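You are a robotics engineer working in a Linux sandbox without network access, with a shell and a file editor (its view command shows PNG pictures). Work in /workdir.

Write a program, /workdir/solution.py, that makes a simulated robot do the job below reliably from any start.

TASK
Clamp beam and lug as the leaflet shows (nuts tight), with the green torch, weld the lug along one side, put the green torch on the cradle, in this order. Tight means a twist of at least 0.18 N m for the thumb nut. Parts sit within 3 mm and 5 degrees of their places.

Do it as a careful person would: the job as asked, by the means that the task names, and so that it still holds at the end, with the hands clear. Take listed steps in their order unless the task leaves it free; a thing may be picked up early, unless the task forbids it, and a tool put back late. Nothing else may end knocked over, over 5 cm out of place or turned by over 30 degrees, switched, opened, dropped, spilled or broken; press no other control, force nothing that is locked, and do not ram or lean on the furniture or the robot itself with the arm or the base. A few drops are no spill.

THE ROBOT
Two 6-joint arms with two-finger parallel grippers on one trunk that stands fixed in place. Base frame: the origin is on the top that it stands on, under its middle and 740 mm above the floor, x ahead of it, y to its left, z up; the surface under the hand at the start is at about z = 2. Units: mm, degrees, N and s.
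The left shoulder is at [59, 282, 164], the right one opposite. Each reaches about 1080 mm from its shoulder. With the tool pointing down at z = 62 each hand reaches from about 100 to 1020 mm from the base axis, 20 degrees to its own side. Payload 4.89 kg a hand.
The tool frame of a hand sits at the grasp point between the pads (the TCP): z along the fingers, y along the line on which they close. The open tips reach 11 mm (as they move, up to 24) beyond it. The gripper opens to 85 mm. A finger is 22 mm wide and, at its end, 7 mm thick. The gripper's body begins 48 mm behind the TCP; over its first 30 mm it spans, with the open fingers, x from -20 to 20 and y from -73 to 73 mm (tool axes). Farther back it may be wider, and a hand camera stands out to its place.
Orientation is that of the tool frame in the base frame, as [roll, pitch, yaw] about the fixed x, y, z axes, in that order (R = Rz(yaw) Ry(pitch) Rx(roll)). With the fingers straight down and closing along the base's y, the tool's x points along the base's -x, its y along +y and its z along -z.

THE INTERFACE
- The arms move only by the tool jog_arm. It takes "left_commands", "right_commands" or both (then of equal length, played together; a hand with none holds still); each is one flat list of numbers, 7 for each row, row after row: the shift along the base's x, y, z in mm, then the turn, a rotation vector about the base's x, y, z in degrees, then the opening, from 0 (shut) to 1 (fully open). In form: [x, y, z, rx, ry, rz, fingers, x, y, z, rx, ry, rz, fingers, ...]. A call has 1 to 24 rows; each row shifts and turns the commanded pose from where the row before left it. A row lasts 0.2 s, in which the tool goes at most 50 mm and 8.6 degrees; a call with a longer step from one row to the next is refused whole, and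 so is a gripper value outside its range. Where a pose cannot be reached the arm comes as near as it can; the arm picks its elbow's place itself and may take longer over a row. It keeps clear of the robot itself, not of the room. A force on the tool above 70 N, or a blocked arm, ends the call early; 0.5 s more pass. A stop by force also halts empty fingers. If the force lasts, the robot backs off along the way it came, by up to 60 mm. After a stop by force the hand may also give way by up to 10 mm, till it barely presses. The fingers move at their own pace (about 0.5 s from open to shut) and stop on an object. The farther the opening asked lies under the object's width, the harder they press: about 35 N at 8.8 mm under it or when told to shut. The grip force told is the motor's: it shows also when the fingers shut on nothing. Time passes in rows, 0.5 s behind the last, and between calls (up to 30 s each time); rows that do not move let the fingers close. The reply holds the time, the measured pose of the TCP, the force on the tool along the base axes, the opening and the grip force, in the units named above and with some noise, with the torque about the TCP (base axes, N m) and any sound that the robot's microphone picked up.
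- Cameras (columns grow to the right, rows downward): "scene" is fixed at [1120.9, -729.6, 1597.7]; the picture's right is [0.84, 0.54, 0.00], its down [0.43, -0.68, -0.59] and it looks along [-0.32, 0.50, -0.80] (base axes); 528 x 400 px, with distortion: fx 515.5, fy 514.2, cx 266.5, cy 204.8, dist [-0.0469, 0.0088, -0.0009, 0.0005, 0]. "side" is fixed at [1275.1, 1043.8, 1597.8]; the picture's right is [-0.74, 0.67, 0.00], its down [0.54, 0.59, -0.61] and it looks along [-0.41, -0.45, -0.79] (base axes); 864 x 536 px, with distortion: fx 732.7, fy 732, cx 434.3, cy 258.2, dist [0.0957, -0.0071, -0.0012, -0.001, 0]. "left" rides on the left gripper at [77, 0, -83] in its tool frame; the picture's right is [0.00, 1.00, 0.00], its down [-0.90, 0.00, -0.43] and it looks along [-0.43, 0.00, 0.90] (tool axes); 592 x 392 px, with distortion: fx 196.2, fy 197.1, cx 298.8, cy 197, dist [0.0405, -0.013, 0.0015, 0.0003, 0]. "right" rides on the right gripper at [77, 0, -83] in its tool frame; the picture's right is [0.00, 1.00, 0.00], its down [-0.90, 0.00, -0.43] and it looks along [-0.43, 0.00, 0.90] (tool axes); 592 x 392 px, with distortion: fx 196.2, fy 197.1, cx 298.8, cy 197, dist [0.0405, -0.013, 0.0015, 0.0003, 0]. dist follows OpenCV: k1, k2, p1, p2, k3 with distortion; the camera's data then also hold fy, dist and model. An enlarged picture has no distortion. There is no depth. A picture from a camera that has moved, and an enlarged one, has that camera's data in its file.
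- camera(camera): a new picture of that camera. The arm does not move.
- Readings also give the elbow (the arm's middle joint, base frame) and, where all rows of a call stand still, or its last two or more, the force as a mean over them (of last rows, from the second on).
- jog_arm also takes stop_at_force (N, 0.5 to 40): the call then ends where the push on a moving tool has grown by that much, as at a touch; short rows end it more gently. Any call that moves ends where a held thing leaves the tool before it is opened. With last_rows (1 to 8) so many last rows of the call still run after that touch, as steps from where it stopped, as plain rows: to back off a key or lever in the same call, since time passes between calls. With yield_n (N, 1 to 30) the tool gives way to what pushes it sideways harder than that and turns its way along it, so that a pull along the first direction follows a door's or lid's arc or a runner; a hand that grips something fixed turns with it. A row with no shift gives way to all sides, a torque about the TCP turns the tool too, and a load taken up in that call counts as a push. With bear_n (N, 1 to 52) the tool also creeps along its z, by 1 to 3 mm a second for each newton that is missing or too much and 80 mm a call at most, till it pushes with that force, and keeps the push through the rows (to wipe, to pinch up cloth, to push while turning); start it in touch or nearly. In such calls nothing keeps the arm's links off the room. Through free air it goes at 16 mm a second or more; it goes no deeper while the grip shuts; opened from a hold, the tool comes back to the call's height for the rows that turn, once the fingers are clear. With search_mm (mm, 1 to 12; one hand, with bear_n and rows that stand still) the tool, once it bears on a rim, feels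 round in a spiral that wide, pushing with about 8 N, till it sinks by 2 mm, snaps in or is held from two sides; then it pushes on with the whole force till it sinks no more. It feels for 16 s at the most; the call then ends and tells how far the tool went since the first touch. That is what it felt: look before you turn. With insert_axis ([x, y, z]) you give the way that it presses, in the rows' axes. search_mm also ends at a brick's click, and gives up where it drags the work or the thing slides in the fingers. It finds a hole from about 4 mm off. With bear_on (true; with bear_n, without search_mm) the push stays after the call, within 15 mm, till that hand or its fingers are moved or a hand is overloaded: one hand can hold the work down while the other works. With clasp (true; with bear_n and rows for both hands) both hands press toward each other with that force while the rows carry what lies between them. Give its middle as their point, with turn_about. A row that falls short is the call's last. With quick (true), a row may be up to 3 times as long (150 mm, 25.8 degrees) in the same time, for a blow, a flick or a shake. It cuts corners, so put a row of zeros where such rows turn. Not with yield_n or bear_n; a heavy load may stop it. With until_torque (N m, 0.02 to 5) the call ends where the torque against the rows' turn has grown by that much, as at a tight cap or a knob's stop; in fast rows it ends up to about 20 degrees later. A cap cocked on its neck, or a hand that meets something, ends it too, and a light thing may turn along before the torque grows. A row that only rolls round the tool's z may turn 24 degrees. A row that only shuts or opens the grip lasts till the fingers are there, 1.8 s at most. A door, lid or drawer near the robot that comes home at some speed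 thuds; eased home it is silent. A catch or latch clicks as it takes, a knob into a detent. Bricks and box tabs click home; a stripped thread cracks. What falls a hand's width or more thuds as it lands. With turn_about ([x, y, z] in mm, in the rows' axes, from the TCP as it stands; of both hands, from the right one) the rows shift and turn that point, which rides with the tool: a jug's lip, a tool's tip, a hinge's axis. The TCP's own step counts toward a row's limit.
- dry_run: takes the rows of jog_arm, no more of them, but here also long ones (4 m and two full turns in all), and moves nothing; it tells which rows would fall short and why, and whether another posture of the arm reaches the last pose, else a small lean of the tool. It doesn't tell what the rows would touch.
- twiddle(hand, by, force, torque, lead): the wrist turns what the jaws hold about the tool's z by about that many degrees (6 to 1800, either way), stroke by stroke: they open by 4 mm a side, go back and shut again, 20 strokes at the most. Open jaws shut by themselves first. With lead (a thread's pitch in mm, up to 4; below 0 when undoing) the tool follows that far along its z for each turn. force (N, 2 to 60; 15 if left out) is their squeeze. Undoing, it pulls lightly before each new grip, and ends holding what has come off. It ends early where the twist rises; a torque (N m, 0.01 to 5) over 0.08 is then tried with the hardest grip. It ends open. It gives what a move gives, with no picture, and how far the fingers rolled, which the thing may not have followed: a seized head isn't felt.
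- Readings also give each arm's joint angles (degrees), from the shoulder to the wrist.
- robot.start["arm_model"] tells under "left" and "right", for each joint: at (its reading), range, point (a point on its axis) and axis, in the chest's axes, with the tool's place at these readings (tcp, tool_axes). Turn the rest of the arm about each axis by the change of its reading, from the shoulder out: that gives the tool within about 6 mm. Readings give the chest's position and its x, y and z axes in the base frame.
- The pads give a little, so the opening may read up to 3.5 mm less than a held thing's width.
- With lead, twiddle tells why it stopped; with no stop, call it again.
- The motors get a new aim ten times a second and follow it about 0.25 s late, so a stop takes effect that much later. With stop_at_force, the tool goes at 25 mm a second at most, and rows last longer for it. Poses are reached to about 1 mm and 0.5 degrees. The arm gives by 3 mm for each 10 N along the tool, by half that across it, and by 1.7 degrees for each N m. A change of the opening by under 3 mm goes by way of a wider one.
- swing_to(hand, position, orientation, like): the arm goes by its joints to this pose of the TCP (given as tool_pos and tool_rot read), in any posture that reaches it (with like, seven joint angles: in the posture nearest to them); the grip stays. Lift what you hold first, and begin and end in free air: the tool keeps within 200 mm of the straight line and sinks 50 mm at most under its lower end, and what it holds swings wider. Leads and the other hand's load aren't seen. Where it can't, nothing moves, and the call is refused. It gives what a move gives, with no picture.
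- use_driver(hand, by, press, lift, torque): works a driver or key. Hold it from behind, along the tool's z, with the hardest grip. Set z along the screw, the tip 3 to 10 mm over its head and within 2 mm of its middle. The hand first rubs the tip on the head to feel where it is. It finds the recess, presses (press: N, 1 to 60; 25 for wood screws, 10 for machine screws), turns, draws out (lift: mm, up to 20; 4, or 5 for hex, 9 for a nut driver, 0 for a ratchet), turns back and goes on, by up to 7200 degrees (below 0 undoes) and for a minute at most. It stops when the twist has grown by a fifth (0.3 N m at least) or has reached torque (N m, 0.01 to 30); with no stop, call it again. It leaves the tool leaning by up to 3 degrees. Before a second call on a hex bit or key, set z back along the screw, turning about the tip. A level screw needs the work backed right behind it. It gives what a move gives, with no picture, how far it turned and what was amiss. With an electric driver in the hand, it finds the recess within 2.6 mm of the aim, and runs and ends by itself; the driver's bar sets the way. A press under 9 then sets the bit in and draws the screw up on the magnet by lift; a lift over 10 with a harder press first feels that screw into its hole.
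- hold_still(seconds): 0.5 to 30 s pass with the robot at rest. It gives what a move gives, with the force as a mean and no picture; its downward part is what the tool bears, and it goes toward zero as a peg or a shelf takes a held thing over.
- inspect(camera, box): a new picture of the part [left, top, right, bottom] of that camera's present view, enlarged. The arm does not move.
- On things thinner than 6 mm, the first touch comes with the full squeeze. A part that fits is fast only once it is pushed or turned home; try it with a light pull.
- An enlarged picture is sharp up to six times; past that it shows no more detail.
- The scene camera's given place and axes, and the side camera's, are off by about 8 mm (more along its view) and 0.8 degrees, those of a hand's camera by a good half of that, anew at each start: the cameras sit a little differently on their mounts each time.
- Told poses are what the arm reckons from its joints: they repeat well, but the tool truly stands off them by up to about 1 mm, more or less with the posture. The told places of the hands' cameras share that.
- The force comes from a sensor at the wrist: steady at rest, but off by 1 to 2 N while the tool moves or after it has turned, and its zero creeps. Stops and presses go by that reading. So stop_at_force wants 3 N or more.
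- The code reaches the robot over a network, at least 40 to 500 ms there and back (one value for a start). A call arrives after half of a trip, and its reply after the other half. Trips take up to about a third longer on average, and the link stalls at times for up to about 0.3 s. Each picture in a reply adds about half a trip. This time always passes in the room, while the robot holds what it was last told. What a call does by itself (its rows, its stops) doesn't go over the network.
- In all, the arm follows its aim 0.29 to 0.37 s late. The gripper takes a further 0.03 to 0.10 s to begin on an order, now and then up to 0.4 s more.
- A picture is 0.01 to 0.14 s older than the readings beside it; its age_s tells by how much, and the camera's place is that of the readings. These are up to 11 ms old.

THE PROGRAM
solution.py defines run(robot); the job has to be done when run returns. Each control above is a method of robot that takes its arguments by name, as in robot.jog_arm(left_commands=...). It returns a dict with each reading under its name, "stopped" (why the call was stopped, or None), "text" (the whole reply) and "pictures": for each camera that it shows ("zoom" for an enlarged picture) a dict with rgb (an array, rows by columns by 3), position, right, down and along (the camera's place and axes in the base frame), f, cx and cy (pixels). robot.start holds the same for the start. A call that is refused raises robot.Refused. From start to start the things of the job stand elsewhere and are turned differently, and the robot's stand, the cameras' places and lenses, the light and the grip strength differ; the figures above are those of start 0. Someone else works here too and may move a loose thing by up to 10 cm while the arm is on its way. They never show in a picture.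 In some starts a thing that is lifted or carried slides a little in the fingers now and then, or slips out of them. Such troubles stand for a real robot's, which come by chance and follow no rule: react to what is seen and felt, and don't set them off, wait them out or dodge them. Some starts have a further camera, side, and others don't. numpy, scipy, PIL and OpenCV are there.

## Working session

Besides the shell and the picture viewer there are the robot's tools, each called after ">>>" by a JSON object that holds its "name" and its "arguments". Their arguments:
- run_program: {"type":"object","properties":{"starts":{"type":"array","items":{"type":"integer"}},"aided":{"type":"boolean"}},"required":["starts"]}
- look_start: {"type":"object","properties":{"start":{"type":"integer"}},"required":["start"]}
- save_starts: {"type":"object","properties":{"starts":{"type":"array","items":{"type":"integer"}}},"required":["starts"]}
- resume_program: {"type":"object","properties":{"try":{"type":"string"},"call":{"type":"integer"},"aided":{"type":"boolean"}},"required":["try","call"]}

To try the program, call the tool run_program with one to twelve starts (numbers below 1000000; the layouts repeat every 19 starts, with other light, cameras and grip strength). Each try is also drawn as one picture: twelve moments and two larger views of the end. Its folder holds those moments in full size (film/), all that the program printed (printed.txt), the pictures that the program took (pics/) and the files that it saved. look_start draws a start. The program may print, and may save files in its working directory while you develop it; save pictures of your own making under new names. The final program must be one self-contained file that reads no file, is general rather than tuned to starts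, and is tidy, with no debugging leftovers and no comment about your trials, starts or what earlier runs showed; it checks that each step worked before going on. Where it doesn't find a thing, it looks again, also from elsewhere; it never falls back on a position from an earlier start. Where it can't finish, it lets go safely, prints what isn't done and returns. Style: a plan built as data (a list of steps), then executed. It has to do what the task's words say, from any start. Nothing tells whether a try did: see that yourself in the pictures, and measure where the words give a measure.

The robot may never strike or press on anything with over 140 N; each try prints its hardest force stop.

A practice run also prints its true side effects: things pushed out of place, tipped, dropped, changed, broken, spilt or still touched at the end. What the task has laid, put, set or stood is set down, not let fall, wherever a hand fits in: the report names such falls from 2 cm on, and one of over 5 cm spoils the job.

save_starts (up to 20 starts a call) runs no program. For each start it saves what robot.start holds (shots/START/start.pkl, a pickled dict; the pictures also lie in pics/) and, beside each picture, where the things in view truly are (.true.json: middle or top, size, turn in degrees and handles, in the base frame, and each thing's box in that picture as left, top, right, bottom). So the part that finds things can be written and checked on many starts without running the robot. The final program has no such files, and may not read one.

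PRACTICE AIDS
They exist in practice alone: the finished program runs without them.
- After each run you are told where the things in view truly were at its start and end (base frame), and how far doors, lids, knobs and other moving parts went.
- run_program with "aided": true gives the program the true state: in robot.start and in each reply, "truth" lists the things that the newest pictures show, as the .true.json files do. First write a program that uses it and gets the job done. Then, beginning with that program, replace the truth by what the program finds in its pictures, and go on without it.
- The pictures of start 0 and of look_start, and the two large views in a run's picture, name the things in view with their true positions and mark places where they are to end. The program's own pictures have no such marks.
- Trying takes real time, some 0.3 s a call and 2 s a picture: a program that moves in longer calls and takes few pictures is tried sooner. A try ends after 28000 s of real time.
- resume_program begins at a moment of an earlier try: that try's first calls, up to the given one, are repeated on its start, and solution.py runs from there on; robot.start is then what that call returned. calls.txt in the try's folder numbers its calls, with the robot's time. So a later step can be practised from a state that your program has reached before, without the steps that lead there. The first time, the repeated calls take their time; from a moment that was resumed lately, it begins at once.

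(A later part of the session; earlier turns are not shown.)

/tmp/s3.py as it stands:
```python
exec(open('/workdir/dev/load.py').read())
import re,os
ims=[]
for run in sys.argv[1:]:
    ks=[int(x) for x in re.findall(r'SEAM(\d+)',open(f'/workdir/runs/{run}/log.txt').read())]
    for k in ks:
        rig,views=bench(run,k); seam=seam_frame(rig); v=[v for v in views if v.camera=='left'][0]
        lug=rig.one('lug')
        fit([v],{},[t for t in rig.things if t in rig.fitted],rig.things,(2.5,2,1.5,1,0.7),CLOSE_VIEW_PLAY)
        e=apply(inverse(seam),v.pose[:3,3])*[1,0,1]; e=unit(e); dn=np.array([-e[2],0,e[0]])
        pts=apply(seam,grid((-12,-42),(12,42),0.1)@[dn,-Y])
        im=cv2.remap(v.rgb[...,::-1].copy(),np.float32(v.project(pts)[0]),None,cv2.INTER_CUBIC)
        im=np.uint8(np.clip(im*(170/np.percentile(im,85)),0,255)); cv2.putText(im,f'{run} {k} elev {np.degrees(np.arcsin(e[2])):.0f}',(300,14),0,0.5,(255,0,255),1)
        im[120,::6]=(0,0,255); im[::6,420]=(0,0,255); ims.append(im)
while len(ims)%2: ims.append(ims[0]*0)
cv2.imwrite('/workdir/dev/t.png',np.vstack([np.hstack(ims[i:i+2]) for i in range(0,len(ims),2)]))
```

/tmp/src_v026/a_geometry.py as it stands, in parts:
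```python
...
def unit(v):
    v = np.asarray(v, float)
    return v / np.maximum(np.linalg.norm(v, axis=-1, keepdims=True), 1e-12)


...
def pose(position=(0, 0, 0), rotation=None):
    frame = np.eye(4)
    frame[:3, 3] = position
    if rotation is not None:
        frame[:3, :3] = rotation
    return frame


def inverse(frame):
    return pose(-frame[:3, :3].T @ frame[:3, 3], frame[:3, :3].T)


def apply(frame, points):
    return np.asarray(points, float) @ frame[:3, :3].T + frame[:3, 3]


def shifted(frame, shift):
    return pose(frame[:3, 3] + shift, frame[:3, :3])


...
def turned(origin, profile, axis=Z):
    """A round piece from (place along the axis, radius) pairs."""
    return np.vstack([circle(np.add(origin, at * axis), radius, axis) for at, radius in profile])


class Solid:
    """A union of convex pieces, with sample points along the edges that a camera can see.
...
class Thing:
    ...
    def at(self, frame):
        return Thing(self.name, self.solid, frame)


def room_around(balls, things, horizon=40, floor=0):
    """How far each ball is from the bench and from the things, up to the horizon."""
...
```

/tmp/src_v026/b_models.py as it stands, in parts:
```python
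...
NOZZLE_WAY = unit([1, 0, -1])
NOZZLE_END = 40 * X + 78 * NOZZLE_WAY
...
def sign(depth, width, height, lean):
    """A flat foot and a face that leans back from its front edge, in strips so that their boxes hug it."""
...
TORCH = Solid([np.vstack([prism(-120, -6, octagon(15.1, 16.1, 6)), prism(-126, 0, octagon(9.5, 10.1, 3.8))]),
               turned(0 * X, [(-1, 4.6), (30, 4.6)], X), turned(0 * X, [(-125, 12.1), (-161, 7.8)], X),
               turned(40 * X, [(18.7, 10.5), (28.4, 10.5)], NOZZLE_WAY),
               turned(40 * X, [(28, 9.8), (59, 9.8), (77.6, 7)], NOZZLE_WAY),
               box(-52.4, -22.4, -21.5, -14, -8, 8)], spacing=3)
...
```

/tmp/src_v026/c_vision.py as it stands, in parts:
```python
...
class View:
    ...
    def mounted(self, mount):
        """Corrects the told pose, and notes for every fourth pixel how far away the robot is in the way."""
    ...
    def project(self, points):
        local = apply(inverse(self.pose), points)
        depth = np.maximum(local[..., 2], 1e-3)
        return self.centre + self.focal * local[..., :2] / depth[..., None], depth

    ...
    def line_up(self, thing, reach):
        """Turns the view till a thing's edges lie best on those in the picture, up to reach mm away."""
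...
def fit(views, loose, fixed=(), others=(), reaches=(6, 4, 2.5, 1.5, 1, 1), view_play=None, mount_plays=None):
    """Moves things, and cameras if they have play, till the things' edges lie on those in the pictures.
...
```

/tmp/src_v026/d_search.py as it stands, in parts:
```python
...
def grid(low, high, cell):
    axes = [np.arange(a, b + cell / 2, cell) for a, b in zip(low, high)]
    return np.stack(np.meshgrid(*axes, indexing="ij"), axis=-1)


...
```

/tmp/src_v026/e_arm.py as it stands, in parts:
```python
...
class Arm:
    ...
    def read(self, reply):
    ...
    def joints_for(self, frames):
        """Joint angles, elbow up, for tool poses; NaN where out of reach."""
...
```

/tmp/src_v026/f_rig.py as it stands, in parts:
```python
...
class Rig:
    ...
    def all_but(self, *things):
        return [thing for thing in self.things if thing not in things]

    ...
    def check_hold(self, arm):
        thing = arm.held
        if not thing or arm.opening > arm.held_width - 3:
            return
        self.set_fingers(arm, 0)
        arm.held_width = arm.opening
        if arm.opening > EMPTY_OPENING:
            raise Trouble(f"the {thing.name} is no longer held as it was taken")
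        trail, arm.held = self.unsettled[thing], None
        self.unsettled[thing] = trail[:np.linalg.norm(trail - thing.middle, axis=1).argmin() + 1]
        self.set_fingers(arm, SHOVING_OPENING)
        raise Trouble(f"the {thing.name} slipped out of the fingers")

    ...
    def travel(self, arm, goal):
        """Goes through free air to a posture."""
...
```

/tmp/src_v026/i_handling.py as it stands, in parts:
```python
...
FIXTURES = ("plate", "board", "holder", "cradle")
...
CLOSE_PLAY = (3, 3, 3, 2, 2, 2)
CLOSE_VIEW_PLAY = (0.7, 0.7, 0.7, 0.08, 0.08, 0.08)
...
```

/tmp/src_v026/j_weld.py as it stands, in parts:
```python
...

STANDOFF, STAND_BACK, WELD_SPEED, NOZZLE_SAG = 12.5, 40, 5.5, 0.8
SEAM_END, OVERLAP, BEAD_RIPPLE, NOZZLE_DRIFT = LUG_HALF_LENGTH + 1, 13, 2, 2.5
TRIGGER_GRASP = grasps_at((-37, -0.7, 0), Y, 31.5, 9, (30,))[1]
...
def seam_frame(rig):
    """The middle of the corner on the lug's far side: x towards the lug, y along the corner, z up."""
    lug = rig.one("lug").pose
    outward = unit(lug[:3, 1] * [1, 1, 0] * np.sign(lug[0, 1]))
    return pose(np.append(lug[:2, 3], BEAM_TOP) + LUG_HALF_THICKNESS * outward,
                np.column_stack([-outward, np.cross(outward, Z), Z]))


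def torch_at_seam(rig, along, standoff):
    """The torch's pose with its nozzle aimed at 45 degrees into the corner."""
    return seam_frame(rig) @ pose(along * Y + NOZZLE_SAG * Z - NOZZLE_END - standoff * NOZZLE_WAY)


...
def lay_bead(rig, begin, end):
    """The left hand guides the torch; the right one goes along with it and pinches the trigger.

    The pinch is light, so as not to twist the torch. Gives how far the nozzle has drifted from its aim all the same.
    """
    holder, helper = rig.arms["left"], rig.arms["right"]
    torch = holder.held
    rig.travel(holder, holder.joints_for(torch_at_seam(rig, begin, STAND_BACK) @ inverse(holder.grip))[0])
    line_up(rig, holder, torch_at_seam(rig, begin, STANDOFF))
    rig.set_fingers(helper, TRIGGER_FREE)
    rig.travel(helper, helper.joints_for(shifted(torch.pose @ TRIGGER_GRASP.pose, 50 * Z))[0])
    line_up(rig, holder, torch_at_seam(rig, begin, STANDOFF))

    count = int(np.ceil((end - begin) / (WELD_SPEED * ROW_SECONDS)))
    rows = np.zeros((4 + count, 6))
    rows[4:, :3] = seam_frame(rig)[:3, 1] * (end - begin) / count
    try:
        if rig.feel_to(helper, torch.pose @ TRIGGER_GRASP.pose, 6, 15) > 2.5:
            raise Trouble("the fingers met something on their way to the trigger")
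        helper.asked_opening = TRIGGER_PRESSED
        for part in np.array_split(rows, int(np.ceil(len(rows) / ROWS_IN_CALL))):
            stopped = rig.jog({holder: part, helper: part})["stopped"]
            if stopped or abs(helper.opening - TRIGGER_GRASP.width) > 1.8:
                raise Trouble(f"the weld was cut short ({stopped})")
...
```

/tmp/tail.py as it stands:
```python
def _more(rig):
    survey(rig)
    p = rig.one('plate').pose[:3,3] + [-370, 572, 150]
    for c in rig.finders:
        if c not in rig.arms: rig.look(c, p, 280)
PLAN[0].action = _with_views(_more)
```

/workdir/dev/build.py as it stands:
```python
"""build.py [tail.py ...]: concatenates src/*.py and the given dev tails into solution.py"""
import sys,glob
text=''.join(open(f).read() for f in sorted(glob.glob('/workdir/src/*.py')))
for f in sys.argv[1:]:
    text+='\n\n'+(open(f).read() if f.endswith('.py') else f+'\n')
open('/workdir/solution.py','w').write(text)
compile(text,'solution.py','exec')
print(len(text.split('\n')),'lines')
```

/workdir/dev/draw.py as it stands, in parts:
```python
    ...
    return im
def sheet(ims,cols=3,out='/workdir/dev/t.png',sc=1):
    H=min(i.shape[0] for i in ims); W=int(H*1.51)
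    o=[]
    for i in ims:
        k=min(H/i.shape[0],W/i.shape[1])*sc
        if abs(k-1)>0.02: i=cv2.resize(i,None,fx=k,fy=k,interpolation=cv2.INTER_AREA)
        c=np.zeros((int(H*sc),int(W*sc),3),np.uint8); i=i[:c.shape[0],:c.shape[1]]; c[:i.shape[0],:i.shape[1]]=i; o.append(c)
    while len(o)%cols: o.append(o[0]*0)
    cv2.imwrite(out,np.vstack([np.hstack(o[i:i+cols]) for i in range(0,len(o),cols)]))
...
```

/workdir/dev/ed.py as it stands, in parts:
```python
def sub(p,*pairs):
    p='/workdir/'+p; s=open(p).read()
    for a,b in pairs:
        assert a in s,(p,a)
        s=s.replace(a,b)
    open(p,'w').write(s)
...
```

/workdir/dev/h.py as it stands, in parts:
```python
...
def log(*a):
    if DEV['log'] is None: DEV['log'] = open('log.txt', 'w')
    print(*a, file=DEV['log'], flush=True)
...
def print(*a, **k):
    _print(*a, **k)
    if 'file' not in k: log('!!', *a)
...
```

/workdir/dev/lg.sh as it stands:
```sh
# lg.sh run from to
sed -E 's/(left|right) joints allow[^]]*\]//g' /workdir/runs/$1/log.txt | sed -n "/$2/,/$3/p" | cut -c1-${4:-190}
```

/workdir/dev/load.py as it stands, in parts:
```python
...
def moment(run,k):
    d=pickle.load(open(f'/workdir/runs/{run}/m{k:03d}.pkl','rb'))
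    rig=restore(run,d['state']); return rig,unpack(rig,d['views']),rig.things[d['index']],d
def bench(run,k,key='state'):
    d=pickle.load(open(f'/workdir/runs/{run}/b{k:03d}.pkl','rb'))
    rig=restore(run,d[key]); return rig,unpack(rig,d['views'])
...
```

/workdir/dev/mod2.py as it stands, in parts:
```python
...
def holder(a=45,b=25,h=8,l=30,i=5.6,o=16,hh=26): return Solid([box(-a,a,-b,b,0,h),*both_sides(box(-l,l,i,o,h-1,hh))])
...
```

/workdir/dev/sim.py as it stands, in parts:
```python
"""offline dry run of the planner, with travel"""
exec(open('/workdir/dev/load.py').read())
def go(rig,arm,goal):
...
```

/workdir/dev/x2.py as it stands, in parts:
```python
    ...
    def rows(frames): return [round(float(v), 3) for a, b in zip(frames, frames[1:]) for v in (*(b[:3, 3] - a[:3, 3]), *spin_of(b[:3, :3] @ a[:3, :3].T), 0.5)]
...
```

```bash
cd /workdir; grep -E 'DRIFT|SEAM|leant' runs/026_*/log.txt | cut -c10-100 | sed 's/\/log.txt//' | grep -v '\[-30 -25 -20 -15 -10  -5   0   5  10  15  20  25' | tr '\n' ';'; cat > /tmp/s5.py <<'E'
exec(open('/workdir/dev/load.py').read())
import re,os
ims=[]
for run in sorted(sum([glob.glob(f'/workdir/runs/{p}*') for p in sys.argv[1:]],[])):
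    run=os.path.basename(run)
    ks=[int(x) for x in re.findall(r'SEAM(\d+)',open(f'/workdir/runs/{run}/log.txt').read())]
    if len(ks)<2: continue
    txt=''
    for k in (ks[0],ks[-1]):
        rig,views=bench(run,k); seam=seam_frame(rig); v=views[0]
        patch = grid((-1.5, -2.5), (1.5, 2.5), 0.25) @ [X + Z, Y] + 2.2 * (Z - X); r=[]
        for place in np.arange(-30,31,5):
            tone = cv2.remap(v.tone, np.float32(v.project(apply(seam,patch+place*Y))[0]), None, cv2.INTER_LINEAR).mean(2)
            r.append(np.std(tone - ndimage.gaussian_filter1d(tone, 4, axis=1)) - v.grain)
        txt+=' %.1f..%.1f'%(min(r),max(r[1:-1]))
    fit([v],{},[t for t in rig.things if t in rig.fitted],rig.things,(2.5,2,1.5,1,0.7),CLOSE_VIEW_PLAY)
    e=unit(apply(inverse(seam),v.pose[:3,3])*[1,0,1]); dn=np.array([-e[2],0,e[0]])
    pts=apply(seam,grid((-10,-41),(10,41),0.16)@[dn,-Y])
    im=cv2.remap(v.rgb[...,::-1].copy(),np.float32(v.project(pts)[0]),None,cv2.INTER_CUBIC)
    im=np.uint8(np.clip(im*(170/np.percentile(im,85)),0,255)); cv2.putText(im,run+txt,(100,14),0,0.5,(255,0,255),1)
    im[len(im)//2,::5]=(0,0,255); ims.append(im)
while len(ims)%3: ims.append(ims[0]*0)
cv2.imwrite('/workdir/dev/t.png',np.vstack([np.hstack(ims[i:i+3]) for i in range(0,len(ims),3)]))
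E
python /tmp/s5.py 026; echo; bash dev/lg.sh 026_start120 'STEP 3' 'STEP 4' 175 | grep -v -E 'measure/measure' | sed 's/ force stops so.*//' | head -36
```

```text
start114: DRIFT (-33, 33) 0.87;start114: SEAM70 [];start115: DRIFT (-33, 33) 0.75;start115: SEAM62 [];start116: DRIFT (-33, 33) 0.49;start116: SEAM70 [];start117: DRIFT (-33, 33) 1.03;start117: SEAM67 [];start118: DRIFT (-33, 33) 0.85;start118: SEAM60 [];start119: DRIFT (-33, 33) 1.1;start119: SEAM71 [];start120: DRIFT (-33, 33) 0.5;start120: SEAM70 [];start121: DRIFT (-33, 33) 0.84;start121: SEAM78 [];start122: DRIFT (-33, 33) 0.39;start122: SEAM91 [];start123: DRIFT (-33, 33) 0.35;start123: SEAM59 [];start124: DRIFT (-33, 33) 0.36;start124: SEAM66 [];start125: DRIFT (-33, 33) 0.16;start125: SEAM77 [];
STEP 3 lay the beam into the shoes (call 123, 399s)
  124 199.1s park/travel l [318.5 277.1 448.1] e[-0.3 0.2 -0.3] F[0.8 1.1 1.6] T[-0.13 0.27 -0.04] o85.1 g0.0
 find card True 6 views [199.5 329.9   0. ] h3.0 t0.0 0.83/1010 0s
 B14 leaflet 0.70/1341 beam 0.66/1972 shoe 0.75/1757 shoe 0.72/2107 strap 0.66/1793 strap 0.65/2147 nut 0.88/244 nut 0.84/230 lug 0.72/613 torch 0.63/1449 card 0.84/1010
 PLAN beam [642. 244.  40.] left w46  to [490.  249.5  52. ] h-90.0 t0.0 cost 0.3 (0.1 0.2) lean 0 0 0s
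  131 202.1s take/set_fingers l [318.6 277.1 448.1] e[-0.2 0.2 -0.3] F[0.8 1.1 1.5] T[-0.13 0.27 -0.04] o64.4 g0.0
  132 205.7s take/travel l [641.1 243.6 143.6] e[-0.3 -0.3 -0.7] F[0.2 1.0 0.1] T[-0.16 0.06 0.0] o64.4 g0.1
 M15 beam True [641.5 243.9   0.1] h-86.3 t0.2 moved [-0.15 -0.13 -0.04] [-0.07  0.29 -0.08] sc 0.84/358 ri 0.86/290 le 0.57/110 si 0.87/372
  138 209.3s take/move l [641.4 244.8 143.9] e[-0.6 0.9 -0.4] F[0.2 0.4 -0.2] T[-0.06 0.04 -0.02] o64.4 g0.0
  140 215.2s take/feel_to l [641.7 244.3 74.3] e[-0.0 0.4 0.0] F[-0.1 0.1 0.4] T[-0.01 -0.02 0.02] o64.4 g0.0
  141 217.2s take/set_fingers l [641.3 244.3 74.5] e[-0.4 0.3 0.2] F[-1.3 1.0 3.0] T[-0.19 -0.21 0.03] o45.5 g39.6
  142 220.2s take/move l [641.3 244.0 128.5] e[0.0 -0.3 -1.0] F[0.2 0.4 -12.5] T[-0.04 0.0 -0.02] o45.5 g39.7
 M16 beam True [641.6 243.8  54.2] h-86.3 t0.3 moved [ 0.49  0.05 -0.08] [ 0.17  0.08 -0.17] sc 0.88/320 ri 0.88/325 le 0.76/69 si 0.77/277
  148 224.0s lower/travel l [644.3 243.6 163.5] e[154.8 -6.1 -75.7] F[-0.1 0.6 -0.6] T[-0.07 0.0 -0.01] o45.9 g0.1 stops so far: 1, the hardest at 70 N stopped in row 4 (left 
!! lay the beam into the shoes: the left arm did not arrive (stopped in row 4 (left hand): the force on the tool passed its limit at 70 N (the readings are from after the stop
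  149 225.6s lower/travel l [641.0 244.3 118.0] e[-0.3 0.2 -4.3] F[0.0 0.1 0.8] T[-0.02 0.0 0.01] o0.0 g32.1 stops so far: 1, the hardest at 70 N
  150 226.6s check_hold/set_fingers l [641.0 244.3 118.1] e[0.0 0.0 0.1] F[0.1 0.3 0.8] T[-0.04 0.01 -0.01] o0.0 g32.2 stops so far: 1, the hardest at 70 N
  151 227.7s check_hold/set_fingers l [641.0 244.3 118.1] e[0.0 0.0 0.1] F[0.2 0.3 0.5] T[-0.04 0.02 -0.01] o5.9 g0.0 stops so far: 1, the hardest at 70 N
!! lay the beam into the shoes: the beam slipped out of the fingers
  152 231.3s park/travel l [318.9 276.7 448.4] e[0.1 -0.2 -0.0] F[0.7 0.3 1.9] T[-0.01 0.24 0.0] o5.9 g0.0 stops so far: 1, the hardest at 70 N
 find beam True 9 views [666.4 245.3   0.3] h93.8 t0.1 0.68/3132 3s
 B17 leaflet 0.69/1344 shoe 0.76/1757 shoe 0.73/2108 strap 0.66/1793 strap 0.65/2147 nut 0.88/244 nut 0.84/230 lug 0.71/613 torch 0.62/1449 card 0.83/1010 beam 0.67/2007
 PLAN beam [666. 245.  40.] left w46  to [490.  249.5  52. ] h90.0 t0.0 cost 2.1 (0.1 2.0) lean 0 0 1s
  162 238.6s take/set_fingers l [319.1 276.6 448.4] e[0.2 -0.3 -0.0] F[0.8 0.5 2.1] T[-0.04 0.26 0.0] o64.4 g0.0 stops so far: 1, the hardest at 70 N
  163 242.2s take/travel l [666.2 244.8 144.2] e[-0.0 -0.4 -0.3] F[0.4 0.1 0.2] T[-0.01 0.04 -0.02] o64.4 g0.1 stops so far: 1, the hardest at 70 N
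 M18 beam True [666.2 244.9   0.2] h-86.3 t0.1 moved [-0.21 -0.4  -0.16] [-0.04  0.21 -0.06] sc 0.82/356 ri 0.90/365 le 0.52/110 si 0.82/370
  169 245.9s take/move l [666.1 245.0 144.2] e[-0.4 0.1 -0.2] F[0.0 -0.1 -0.1] T[0.02 0.0 0.01] o64.4 g0.1 stops so far: 1, the hardest at 70 N
  170 247.0s take/feel_to stops so far: 1, the hardest at 70 N
  171 251.8s take/feel_to l [666.5 244.9 74.5] e[0.1 -0.0 0.1] F[0.0 0.5 -0.1] T[-0.08 0.0 0.02] o64.4 g0.0 stops so far: 1, the hardest at 70 N
  172 253.6s take/set_fingers l [666.0 244.9 74.6] e[-0.4 -0.0 0.2] F[-3.4 1.8 1.1] T[0.05 -0.04 -0.01] o45.5 g39.7 stops so far: 1, the hardest at 70 N
  173 256.5s take/move l [666.2 244.9 128.5] e[0.2 0.0 -1.1] F[0.1 -0.1 -12.4] T[0.03 0.01 0.0] o45.5 g39.8 stops so far: 1, the hardest at 70 N
 M19 beam True [666.6 244.9  54.2] h-86.4 t0.3 moved [ 0.57  0.09 -0.08] [0.1  0.17 0.11] sc 0.87/320 ri 0.88/326 le 0.63/67 si 0.79/278
  179 263.9s lower/travel l [589.5 245.9 247.3] e[0.7 -0.2 -0.2] F[0.9 0.4 -10.4] T[-0.04 0.22 0.01] o45.5 g40.0 stops so far: 1, the hardest at 70 N
  180 268.9s lower/travel l [491.2 249.6 238.3] e[0.3 0.2 -1.0] F[0.8 0.3 -9.1] T[-0.01 0.32 0.03] o45.5 g39.9 stops so far: 1, the hardest at 70 N
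 M20 beam True [491.4 248.7 164.4] h90.0 t0.3 moved [ 1.07 -0.85  0.4 ] [ 0.01  0.25 -0.08] sc 0.81/338 ri 0.77/292 le 0.83/68 si 0.86/295
  186 273.2s line_up/move l [489.6 250.5 213.0] e[0.3 0.3 -0.8] F[-0.1 0.4 -8.2] T[-0.01 0.18 0.03] o45.5 g39.8 stops so far: 1, the hardest at 70 N
```

View /workdir/dev/t.png

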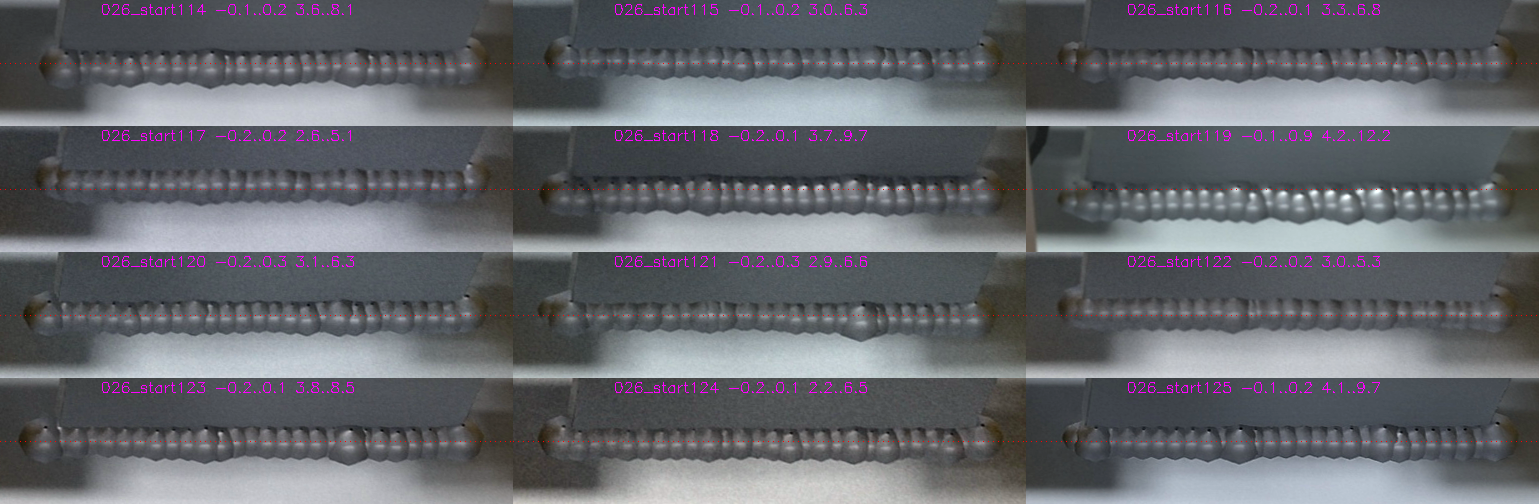

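```bash
cd /workdir && bash dev/lg.sh 026_start119 'STEP 8' 'STEP 10' 175 | grep -E '^ (M|B|PLAN|find)|^!!|lower/feel_to l.*stopped|let_go/set|weld/lay'; bash dev/lg.sh 026_start125 'STEP 3' 'STEP 4' 175 | grep -E '^ (M|PLAN|find)|^!!'
```

```text
 find card True 6 views [243.2 339.1   0. ] h10.6 t0.0 0.75/967 1s
 B49 leaflet 0.70/1399 beam 0.72/1081 shoe 0.81/1091 strap 0.71/1643 strap 0.70/1774 nut 0.80/454 nut 0.77/377 lug 0.66/553 torch 0.65/1479 shoe 0.78/857 card 0.77/967
 PLAN lug [390. 511.  49.] left w6  to [490.1 250.8 132. ] h-90.1 t0.0 cost 0.8 (0.1 0.6) lean 1 0 0s
 M50 lug True [390.3 511.2   8.3] h90.1 t0.3 moved [ 0.32 -0.84  0.14] [-1.09 -0.21 -0.08] sc 0.83/162 le 0.75/122 si 0.80/139
 M51 lug True [390.6 511.   62.8] h90.4 t0.0 moved [ 0.25  0.58 -0.35] [-0.28  0.06 -0.03] sc 0.70/142 le 0.83/83 si 0.83/132
 M52 lug True [491.  251.7 213.5] h-89.6 t0.4 moved [0.14 1.27 0.99] [-0.13  0.47  0.21] sc 0.77/140 ri 0.85/98 le 0.84/83 si 0.86/134
 M53 lug True [490.3 250.4 187. ] h-90.4 t0.3 moved [-0.16 -0.2  -0.7 ] [-0.23  0.03 -0.29] sc 0.72/139 ri 0.90/130 le 0.82/84 si 0.84/138
 M54 lug True [490.2 250.4 187.3] h-89.9 t0.3 moved [ 0.07  0.02 -0.1 ] [ 0.04  0.   -0.03] sc 0.71/140 ri 0.91/129 le 0.77/88 si 0.85/139
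  439 840.4s let_go/set_fingers l [490.2 250.2 209.8] e[0.3 -0.2 2.7] F[0.3 0.2 0.2] T[-0.03 0.05 0.0] o69.3 g0.1
 M55 lug True [492.2 250.9 132.6] h-89.3 t2.8 moved [ 1.73  0.37 -0.22] [ 0.05 -2.68  0.64] sc 0.80/161 ri 0.91/133 le 0.87/86 si 0.88/148
!! set the lug into the forks: the lug sits 2.3 mm and 2.9 degrees off its place
 find card True 6 views [258.5 349.2   0. ] h9.3 t0.0 0.76/980 1s
 B56 leaflet 0.69/1362 beam 0.71/1038 shoe 0.80/1091 strap 0.72/1430 strap 0.74/1608 nut 0.81/454 nut 0.79/377 lug 0.77/776 torch 0.67/1480 shoe 0.78/857 card 0.77/980
 PLAN lug [490. 251. 174.] right w6  to [490.1 250.8 132. ] h89.9 t0.0 cost 2.1 (1.5 0.6) lean 3 0 1s
 M57 lug True [492.4 250.9 133. ] h90.8 t3.1 moved [0.12 0.04 0.37] [ 0.1  -0.31  0.08] sc 0.82/162 ri 0.86/86 le 0.84/157 si 0.82/148
 M58 lug True [491.8 251.5 221. ] h90.7 t2.7 moved [-0.04  0.75 -0.02] [ 0.04  0.17 -0.13] sc 0.79/143 ri 0.82/83 le 0.71/124 si 0.73/136
 M59 lug True [489.8 251.4 212.2] h89.6 t0.2 moved [-0.31  0.24 -0.28] [ 0.03  0.   -0.04] sc 0.79/142 ri 0.87/84 le 0.67/125 si 0.69/132
 M60 lug True [490.2 251.5 187.6] h89.6 t0.2 moved [ 0.13 -0.19 -0.08] [ 0.03 -0.04 -0.01] sc 0.77/142 ri 0.85/84 le 0.69/124 si 0.78/134
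  486 900.8s let_go/set_fingers r [490.1 250.3 210.0] e[0.1 0.1 2.3] F[-0.3 -0.3 -0.6] T[0.04 -0.03 -0.01] o69.6 g0.0
 M61 lug True [491.3 251.2 132.8] h90.8 t1.4 moved [ 1.15 -0.04  0.27] [ 0.06 -1.28  0.7 ] sc 0.82/160 ri 0.85/87 le 0.80/148 si 0.85/147
 B62 leaflet 0.69/1364 beam 0.69/1042 shoe 0.80/1091 strap 0.73/1427 strap 0.74/1608 nut 0.78/454 nut 0.79/377 lug 0.77/773 torch 0.67/1480 shoe 0.77/857 card 0.76/980
 M63 torch True [526.3 570.7  84.8] h-155.1 t0.3 moved [ 0.07  0.08 -0.6 ] [-1.22 -0.25 -0.09] le 0.65/338 si 0.63/407
 M64 torch True [526.  572.2 143.9] h-155.0 t0.4 moved [0.11 0.64 0.49] [0.14 0.23 0.2 ] le 0.69/272 si 0.65/359
 M65 torch True [607.7 192.1 266.3] h-179.2 t5.9 moved [-0.41 -0.76  1.35] [ 0.02 -0.04  0.01] sc 0.61/342 ri 0.58/326 le 0.65/265 si 0.62/392
 M67 torch True [597.7 285.3 196.1] h-179.0 t0.2 moved [ 0.1  -0.27 -0.76] [-0.17 -0.1   0.08] sc 0.67/374 ri 0.60/323 le 0.63/261 si 0.64/352
 M68 torch True [597.8 285.3 195.8] h-179.0 t0.3 moved [-0.1   0.31 -0.11] [-0.26 -0.12 -0.03] sc 0.67/330 ri 0.61/323 le 0.57/264 si 0.58/332
 M69 torch True [597.4 219.8 196. ] h-179.1 t0.6 moved [-0.4   0.19 -0.53] [-0.14 -0.34 -0.02] sc 0.65/339 ri 0.60/321 le 0.52/267 si 0.57/328
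 M70 torch True [607.5 192.7 266.1] h-179.2 t5.7 moved [0.15 0.21 0.04] [ 0.26 -0.05 -0.04] sc 0.64/345 ri 0.58/346 le 0.61/264 si 0.66/357
 PLAN beam [671.  19.  41.] left w46  to [489.8 150.1  52. ] h-90.0 t0.0 cost 0.2 (0.0 0.2) lean 0 0 0s
 M15 beam True [671.3  19.1   0. ] h-84.0 t0.1 moved [ 0.1   0.1  -0.55] [0.03 0.03 0.02] sc 0.67/303 ri 0.84/319 le 0.76/110 si 0.67/302
 M16 beam False [670.3  19.4  54.3] h-84.2 t0.1 moved [0. 0. 0.] [0. 0. 0.] sc 0.07/249 ri 0.19/242 le 0.25/76 si 0.09/270
!! lay the beam into the shoes: the beam cannot be made out in the fingers
 M17 beam False [671.2  18.6  49.7] h-84.1 t1.0 moved [ 0.   0.  -0.1] [0. 0. 0.] sc 0.10/247 ri 0.14/242 le 0.17/74 si 0.08/265
 find beam True 10 views [679.  -52.9   0.2] h95.6 t0.1 0.79/3074 2s
 PLAN beam [679. -53.  40.] left w46  to [489.8 150.1  52. ] h-90.0 t0.0 cost 0.2 (0.0 0.2) lean 0 0 0s
 M19 beam True [679.4 -53.3   0.2] h-84.3 t0.1 moved [ 0.38 -0.42 -0.  ] [ 0.01 -0.1   0.13] sc 0.72/309 ri 0.87/300 le 0.69/110 si 0.66/308
 M20 beam True [679.6 -53.7  55.7] h-84.3 t0.0 moved [ 0.01 -0.61 -0.44] [-0.49 -0.02 -0.02] sc 0.67/254 ri 0.85/298 le 0.78/74 si 0.80/279
 M21 beam True [489.7 150.9 165.1] h-89.7 t0.3 moved [-0.29  0.08  0.4 ] [-0.12  0.23  0.09] sc 0.76/277 ri 0.80/292 le 0.75/73 si 0.86/322
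 M22 beam True [490.6 150.6 139.9] h-89.8 t0.4 moved [ 0.15 -0.1  -0.15] [ 0.04 -0.01 -0.03] sc 0.73/276 ri 0.83/290 le 0.81/71 si 0.86/321
 M23 beam True [489.8 150.8  52.2] h-90.1 t0.1 moved [-0.09  0.12 -0.62] [0.04 0.07 0.06] sc 0.79/218 ri 0.95/259 le 0.74/110 si 0.91/252
```

```bash
cd /workdir && python /tmp/s3.py 026_start119 026_start118 026_start117; for d in runs/026_*; do grep -E '^ M[0-9]+ lug' $d/log.txt | tail -1 | cut -c1-60; done
```

```text
 M60 lug True [490.3 250.2 132.5] h-89.8 t0.1 moved [-0.53  
 M51 lug True [489.4 249.4 132.7] h90.3 t0.1 moved [-0.39 -0
 M59 lug True [489.6 149.4 132.7] h-89.9 t0.2 moved [ 0.24 -
 M55 lug True [489.8 249.1 132.4] h-89.8 t0.2 moved [-0.25 -
 M50 lug True [490.2 149.1 132.5] h-89.7 t0.1 moved [ 0.03 -
 M61 lug True [491.3 251.2 132.8] h90.8 t1.4 moved [ 1.15 -0
 M60 lug True [489.2 248.9 132.4] h89.8 t0.4 moved [-0.56  0
 M67 lug True [490.7 199.5 132.3] h-89.8 t0.1 moved [ 0.03 -
 M81 lug True [489.7 250.6 132.4] h-89.9 t0.1 moved [ 0.05  
 M49 lug True [490.2 250.  132.1] h-89.9 t0.1 moved [-0.06  
 M55 lug True [489.7 250.4 132.4] h-90.0 t0.1 moved [ 0.07  
 M65 lug True [489.9 149.6 132.7] h-89.9 t0.1 moved [-0.07 -
```

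View /workdir/dev/t.png

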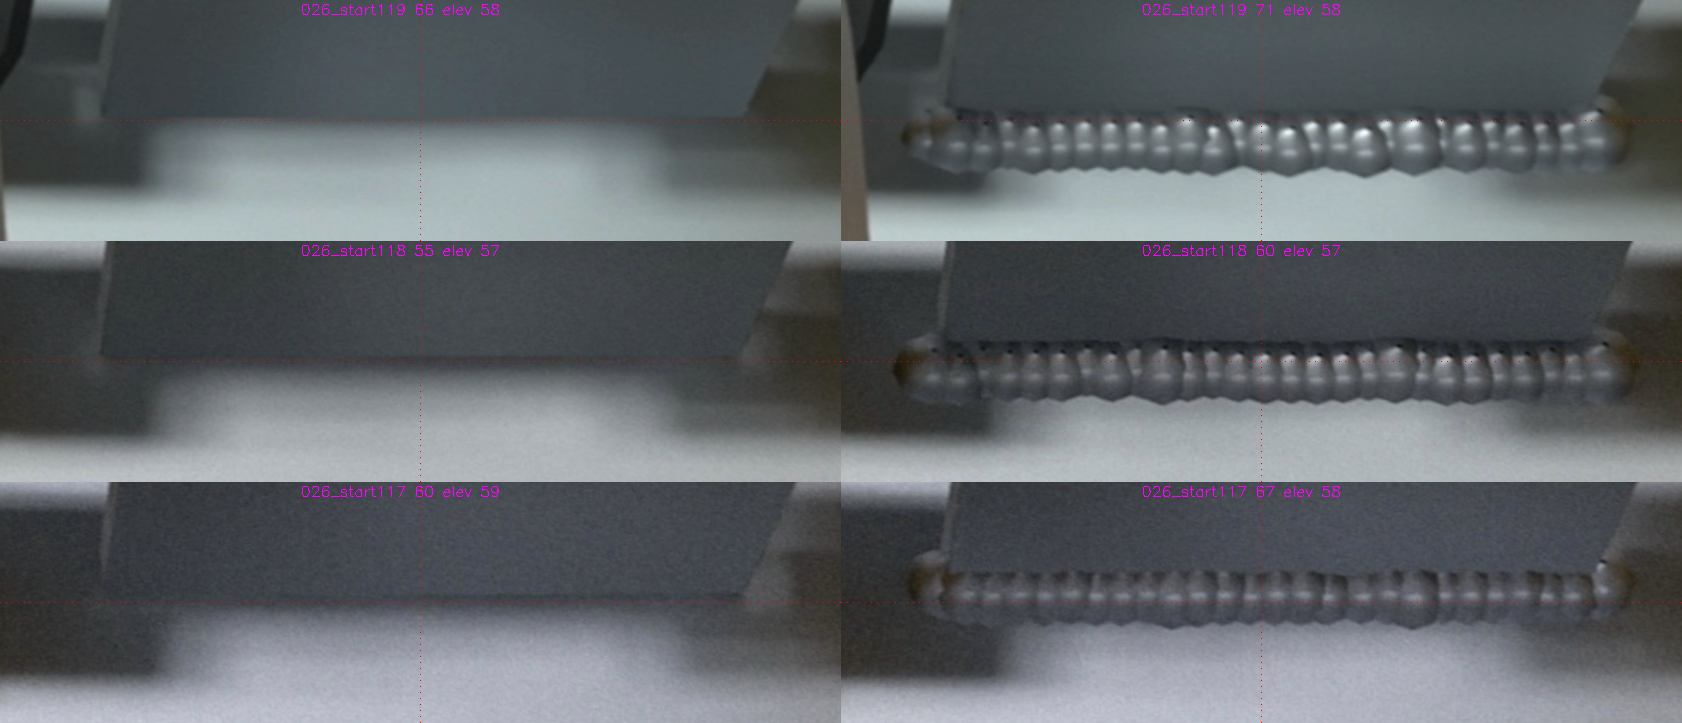

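```bash
cd /workdir && sed -n '/^def fit(/,/^def support/p' src/c_vision.py; cat > /tmp/v7.py <<'E'
exec(open('/workdir/dev/load.py').read())
import re,os
from multiprocessing import Pool
np.set_printoptions(precision=1,suppress=True,linewidth=200)
B=dict(zip(['026_start%d'%s for s in range(114,126)],[.6,-.3,.2,-.5,1.1,2.2,.5,.5,0,.4,.5,.4]))
B={k:(v+0.45)*0.83 for k,v in B.items()}
B.update({'020_start76':.9,'020_start79':.8,'020_start81':-.5,'020_start83':.8,'020_start89':1.0,'020_start90':.7,'021_start102':0.2,'021_start109':.5,'021_start112':.6,'021_start86':.7,'021_start92':1.0,'021_start94':.2,'021_start96':1.2,'021_start98':-.1})
def miss(torch,lug):
    n=apply(torch,NOZZLE_END); w=torch[:3,:3]@NOZZLE_WAY
    out=unit(lug[:3,1]*[1,1,0]*np.sign(lug[0,1])); c=lug[:3,3]+3*out; d=unit(np.cross(w,np.cross(out,Z))); d*=np.sign(d[0])
    return (n-c)@d
NOZ=Solid([turned(0 * X, [(-1, 4.6), (30, 4.6)], X),turned(40 * X, [(18.7, 10.5), (28.4, 10.5)], NOZZLE_WAY),turned(40 * X, [(28, 9.8), (59, 9.8), (77.6, 7)], NOZZLE_WAY)],spacing=1.5)
def one(run):
    t=open(f'/workdir/runs/{run}/log.txt').read(); k=int(re.findall(r' M(\d+) torch',t[:t.index('weld/lay_bead')])[-1])
    rig,views,torch,d=moment(run,k); lug=rig.one('lug'); torch.pose=d['after']; r=[B[run],miss(torch.pose,lug.pose)]
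    marks=[o for o in rig.all_but(torch) if o.name in FIXTURES or o in rig.fitted]
    for play,joint in (((0.7,)*3+(0.08,)*3,True),((2,)*3+(0.3,)*3,False),((2,)*3+(0.3,)*3,True),((5,)*3+(1,)*3,True)):
        for v in views: v.mounted(rig.mounts[v.camera])
        a,b=torch.at(torch.pose),lug.at(lug.pose)
        free={a:np.array(CLOSE_PLAY)}; 
        if joint: free[b]=np.array(CLOSE_PLAY)
        fit(views,free,[m for m in marks if not(joint and m is lug)],rig.all_but(torch,lug)+([] if joint else [lug]),(2.5,2,1.5,1,0.7),play)
        r.append(miss(a.pose,b.pose))
    for v in views: v.mounted(rig.mounts[v.camera])
    a,b=Thing('n',NOZ,torch.pose),lug.at(lug.pose)
    fit(views,{a:np.array([2,2,2,.3,.3,.3]),b:np.array(CLOSE_PLAY)},[m for m in marks if m is not lug],rig.all_but(torch,lug),(2.5,2,1.5,1,0.7),CLOSE_VIEW_PLAY)
    r.append(miss(a.pose,b.pose))
    return r
with Pool(6) as p: R=np.array(p.map(one,B))
for k,r in zip(B,R): print(k,r)
D=R[:,:1]-R[:,1:]; np.set_printoptions(precision=2); print(R[:,0].std(),D.mean(0),D.std(0))
E
OMP_NUM_THREADS=1 python /tmp/v7.py
```

```text
def fit(views, loose, fixed=(), others=(), reaches=(6, 4, 2.5, 1.5, 1, 1), view_play=None, mount_plays=None):
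    """Moves things, and cameras if they have play, till the things' edges lie on those in the pictures.

    loose maps each thing that may move to its play: three lengths and three angles in its own axes.
    fixed things serve as landmarks, others only hide. mount_plays gives each camera a play that its views
    share; they are then first lined up on the first thing. Gives the correction of each such mount.
    """
    mounts = {camera: Thing(camera, None, np.eye(4)) for camera in mount_plays or ()}
    movers = {**loose, **{mount: mount_plays[camera] for camera, mount in mounts.items()}}
    if view_play is not None:
        movers.update({view: view_play for view in views})
    column = {mover: slice(6 * k, 6 * k + 6) for k, mover in enumerate(movers)}
    expected = {mover: mover.pose for mover in movers}
    stiffness = 1 / np.concatenate([np.asarray(play, float) for play in movers.values()]) ** 2
    shown = [*loose, *fixed]
    blockers = list(dict.fromkeys([*shown, *others]))
    remounted = [view for view in views if view.camera in mounts]
    for view in remounted:
        view.line_up(shown[0], 5 * mount_plays[view.camera][2])
    for reach in reaches:
        rows, misses, weights, scales = [], [], [], []
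        for view, thing in itertools.product(views, shown):
            index = view.visible_edges(thing, blockers)
            if len(index) < 4:
                continue
            points, ways, miss, clarity, pixel_size = view.match_edges(thing, index, reach)
            row = np.zeros((len(index), len(stiffness)))
            for mover, sign in ((thing, 1), (view, -1), (mounts.get(view.camera), -1)):
                if mover in column:
                    row[:, column[mover]] = sign * leverage((thing if sign > 0 else view).pose, points, ways)
            rows.append(row)
            misses.append(miss)
            weights.append(clarity ** 2 / (0.3 ** 2 + pixel_size ** 2))
            scales.append(np.maximum(0.3 * reach, 0.7 * pixel_size))
        if not rows:
            break
        rows, misses, weights, scales = map(np.concatenate, (rows, misses, weights, scales))
        strain = np.concatenate([twist_between(expected[mover], mover.pose) for mover in movers])
        step = np.zeros(len(stiffness))
        for slack in (3, 2, 1.4, 1, 1):
            trust = weights / (1 + ((misses - rows @ step) / (slack * scales)) ** 2) ** 2
            step = np.linalg.solve((rows.T * trust) @ rows + np.diag(stiffness),
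                                   rows.T @ (trust * misses) - stiffness * strain)
        for mover in movers:
            mover.pose = nudged(mover.pose, step[column[mover]])
        for view in remounted:
            shared = step[column[mounts[view.camera]]]
            view.pose, expected[view] = nudged(view.pose, shared), nudged(expected[view], shared)
    return {camera: mount.pose for camera, mount in mounts.items()}


def support(views, thing, others=(), tolerance=0.8):multiprocessing.pool.RemoteTraceback: 
"""
Traceback (most recent call last):
  File "/tmp/v7.py", line 14, in one
    t=open(f'/workdir/runs/{run}/log.txt').read(); k=int(re.findall(r' M(\d+) torch',t[:t.index('weld/lay_bead')])[-1])
                                                                                        ~~~~~~~^^^^^^^^^^^^^^^^^
ValueError: substring not found
"""

The above exception was the direct cause of the following exception:

Traceback (most recent call last):
  File "/tmp/v7.py", line 29, in <module>
    with Pool(6) as p: R=np.array(p.map(one,B))
                                  ~~~~~^^^^^^^
ValueError: substring not found
```

```bash
cd /workdir && sed -i "s#t\[:t.index('weld/lay_bead')\]#t[:t.index('/lay_bead l')]#" /tmp/v7.py && OMP_NUM_THREADS=1 python /tmp/v7.py
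```

```text
026_start114 [ 0.9 -0.1  0.2 -0.1  0.2  0.2  0.1]
026_start115 [ 0.1 -0.1  0.4 -0.3  0.3  0.2  0.2]
026_start116 [0.5 0.3 0.5 0.2 0.4 0.4 0.5]
026_start117 [-0.  -0.6 -0.4 -0.8 -0.6 -0.6 -0.4]
026_start118 [1.3 0.5 1.2 0.5 1.2 1.2 1.1]
026_start119 [2.2 1.1 1.4 1.  1.3 1.3 1.3]
026_start120 [ 0.8 -0.3  0.4 -0.4  0.3  0.3  0.1]
026_start121 [0.8 0.2 0.6 0.1 0.6 0.5 0.4]
026_start122 [0.4 0.6 0.9 0.6 0.9 0.8 0.7]
026_start123 [ 0.7 -0.1  0.4 -0.1  0.4  0.4  0.3]
026_start124 [0.8 0.1 0.5 0.1 0.5 0.5 0.4]
026_start125 [ 0.7 -0.3  0.  -0.3  0.   0.  -0.1]
020_start76 [0.9 0.  0.4 0.  0.4 0.4 0.4]
020_start79 [0.8 0.4 1.  0.4 1.  0.9 0.8]
020_start81 [-0.5 -0.5 -0.2 -0.6 -0.3 -0.4 -0.4]
020_start83 [0.8 0.7 1.3 0.7 1.2 1.1 1.3]
020_start89 [1.  0.5 0.8 0.5 0.8 0.8 0.8]
020_start90 [0.7 0.1 0.5 0.1 0.6 0.6 0.3]
021_start102 [ 0.2 -0.1  0.6  0.1  0.7  0.7  0.2]
021_start109 [0.5 0.2 0.7 0.2 0.7 0.7 0.7]
021_start112 [0.6 0.3 0.4 0.3 0.7 0.5 0.1]
021_start86 [0.7 0.1 1.  0.1 1.  1.  0.8]
021_start92 [1.  0.6 1.1 0.6 1.1 1.1 1.1]
021_start94 [0.2 0.4 0.7 0.4 0.6 0.7 0.7]
021_start96 [1.2 0.7 0.8 0.4 0.7 1.  0.9]
021_start98 [-0.1  0.1  0.1 -0.   0.1  0.1  0. ]
0.5089507451087438 [0.47 0.07 0.51 0.09 0.1  0.18] [0.38 0.38 0.38 0.38 0.37 0.38]
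```

```bash
cd /workdir && python - <<'E'
import sys; sys.path.insert(0,'dev')
from ed import *
sub('src/j_weld.py',("12.5, 40, 5.5, 0.8","12.5, 40, 5.5, 1.2"),("13, 2, 2.5","13, 1.2, 2.5"),
("""    torch = holder.held
    rig.travel(holder, holder.joints_for(torch_at_seam(rig, begin, STAND_BACK) @ inverse(holder.grip))[0])
    line_up(rig, holder, torch_at_seam(rig, begin, STANDOFF))
""","""    torch, start = holder.held, torch_at_seam(rig, begin, STANDOFF)
    rig.travel(holder, holder.joints_for(torch_at_seam(rig, begin, STAND_BACK) @ inverse(holder.grip))[0])
    line_up(rig, holder, start)
"""),
("""    line_up(rig, holder, torch_at_seam(rig, begin, STANDOFF))

    count""","""    line_up(rig, holder, start)

    count"""),
("""    rows[4:, :3] =""","""    rows[0, :3] = apply(start, NOZZLE_END) - apply(torch.pose, NOZZLE_END)
    rows[4:, :3] ="""))
sub('src/f_rig.py',("        if not thing or arm.opening > arm.held_width - 3:","        if not thing or (arm.opening > arm.held_width - 3 and arm.squeeze > 3):"))
E
cat > /tmp/v8.py <<'E'
exec(open('/workdir/dev/load.py').read())
rig,views,torch,d=moment('026_start119',68)
for along in (-34,-30,-25,25,30,34):
    out=[]
    for dz in (0,2,4,6):
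        T=shifted(torch_at_seam(rig,along,STANDOFF),dz*Z)
        p=np.pad(apply(T,TORCH.points),((0,0),(0,1)))
        out.append([round(float(room_around(p,[t for t in rig.things if t.name==n]).min()),1) for n in ('strap','lug','beam')])
    print(along,out)
E
python /tmp/v8.py; grep -h -E '(lower|take|line_up)/(travel|move|feel_to)' runs/02[016]*/log.txt | grep -E 'lower/|line_up/' | grep -o -E ' o[0-9.]+ g[0-9.]+' | awk '{g=substr($2,2)+0; if(g<15) print}' | sort | uniq -c
```

```text
-34 [[5.2, 4.7, 5.4], [5.2, 4.8, 7.4], [5.2, 4.8, 9.4], [5.1, 4.9, 11.4]]
-30 [[8.5, 4.6, 5.4], [7.4, 4.6, 7.4], [6.2, 4.6, 9.4], [5.1, 4.7, 11.4]]
-25 [[8.6, 4.6, 5.4], [7.5, 4.6, 7.4], [6.2, 4.6, 9.4], [5.2, 4.7, 11.4]]
25 [[9.7, 4.6, 5.4], [8.6, 4.6, 7.4], [7.4, 4.6, 9.4], [6.3, 4.7, 11.4]]
30 [[9.8, 4.6, 5.4], [8.7, 4.6, 7.4], [7.4, 4.6, 9.4], [6.3, 4.7, 11.4]]
34 [[6.8, 4.7, 5.4], [7.1, 4.8, 7.4], [7.1, 4.8, 9.4], [6.4, 4.9, 11.4]]
      1  o45.9 g0.1
```

```bash
cd /workdir && rm -rf /tmp/src_v027 && cp -r src /tmp/src_v027 && python dev/build.py && awk 'length>120' solution.py | wc -l; grep -n -E 'open\(|pickle|import ' solution.py; head -20 solution.py
```

```text
2041 lines
0
1:import itertools
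2:from dataclasses import dataclass, replace
4:import cv2
5:import numpy as np
6:from scipy import fft, ndimage
7:from scipy.spatial import ConvexHull
8:from scipy.spatial.transform import Rotation
import itertools
from dataclasses import dataclass, replace

import cv2
import numpy as np
from scipy import fft, ndimage
from scipy.spatial import ConvexHull
from scipy.spatial.transform import Rotation

# ---------------------------------------------------------------- poses (mm, degrees)

X, Y, Z = np.eye(3)


class Trouble(Exception):
    """A step did not work out."""


class DeadEnd(Trouble):
    """A step did not work out, and there is little hope in trying it again."""
```

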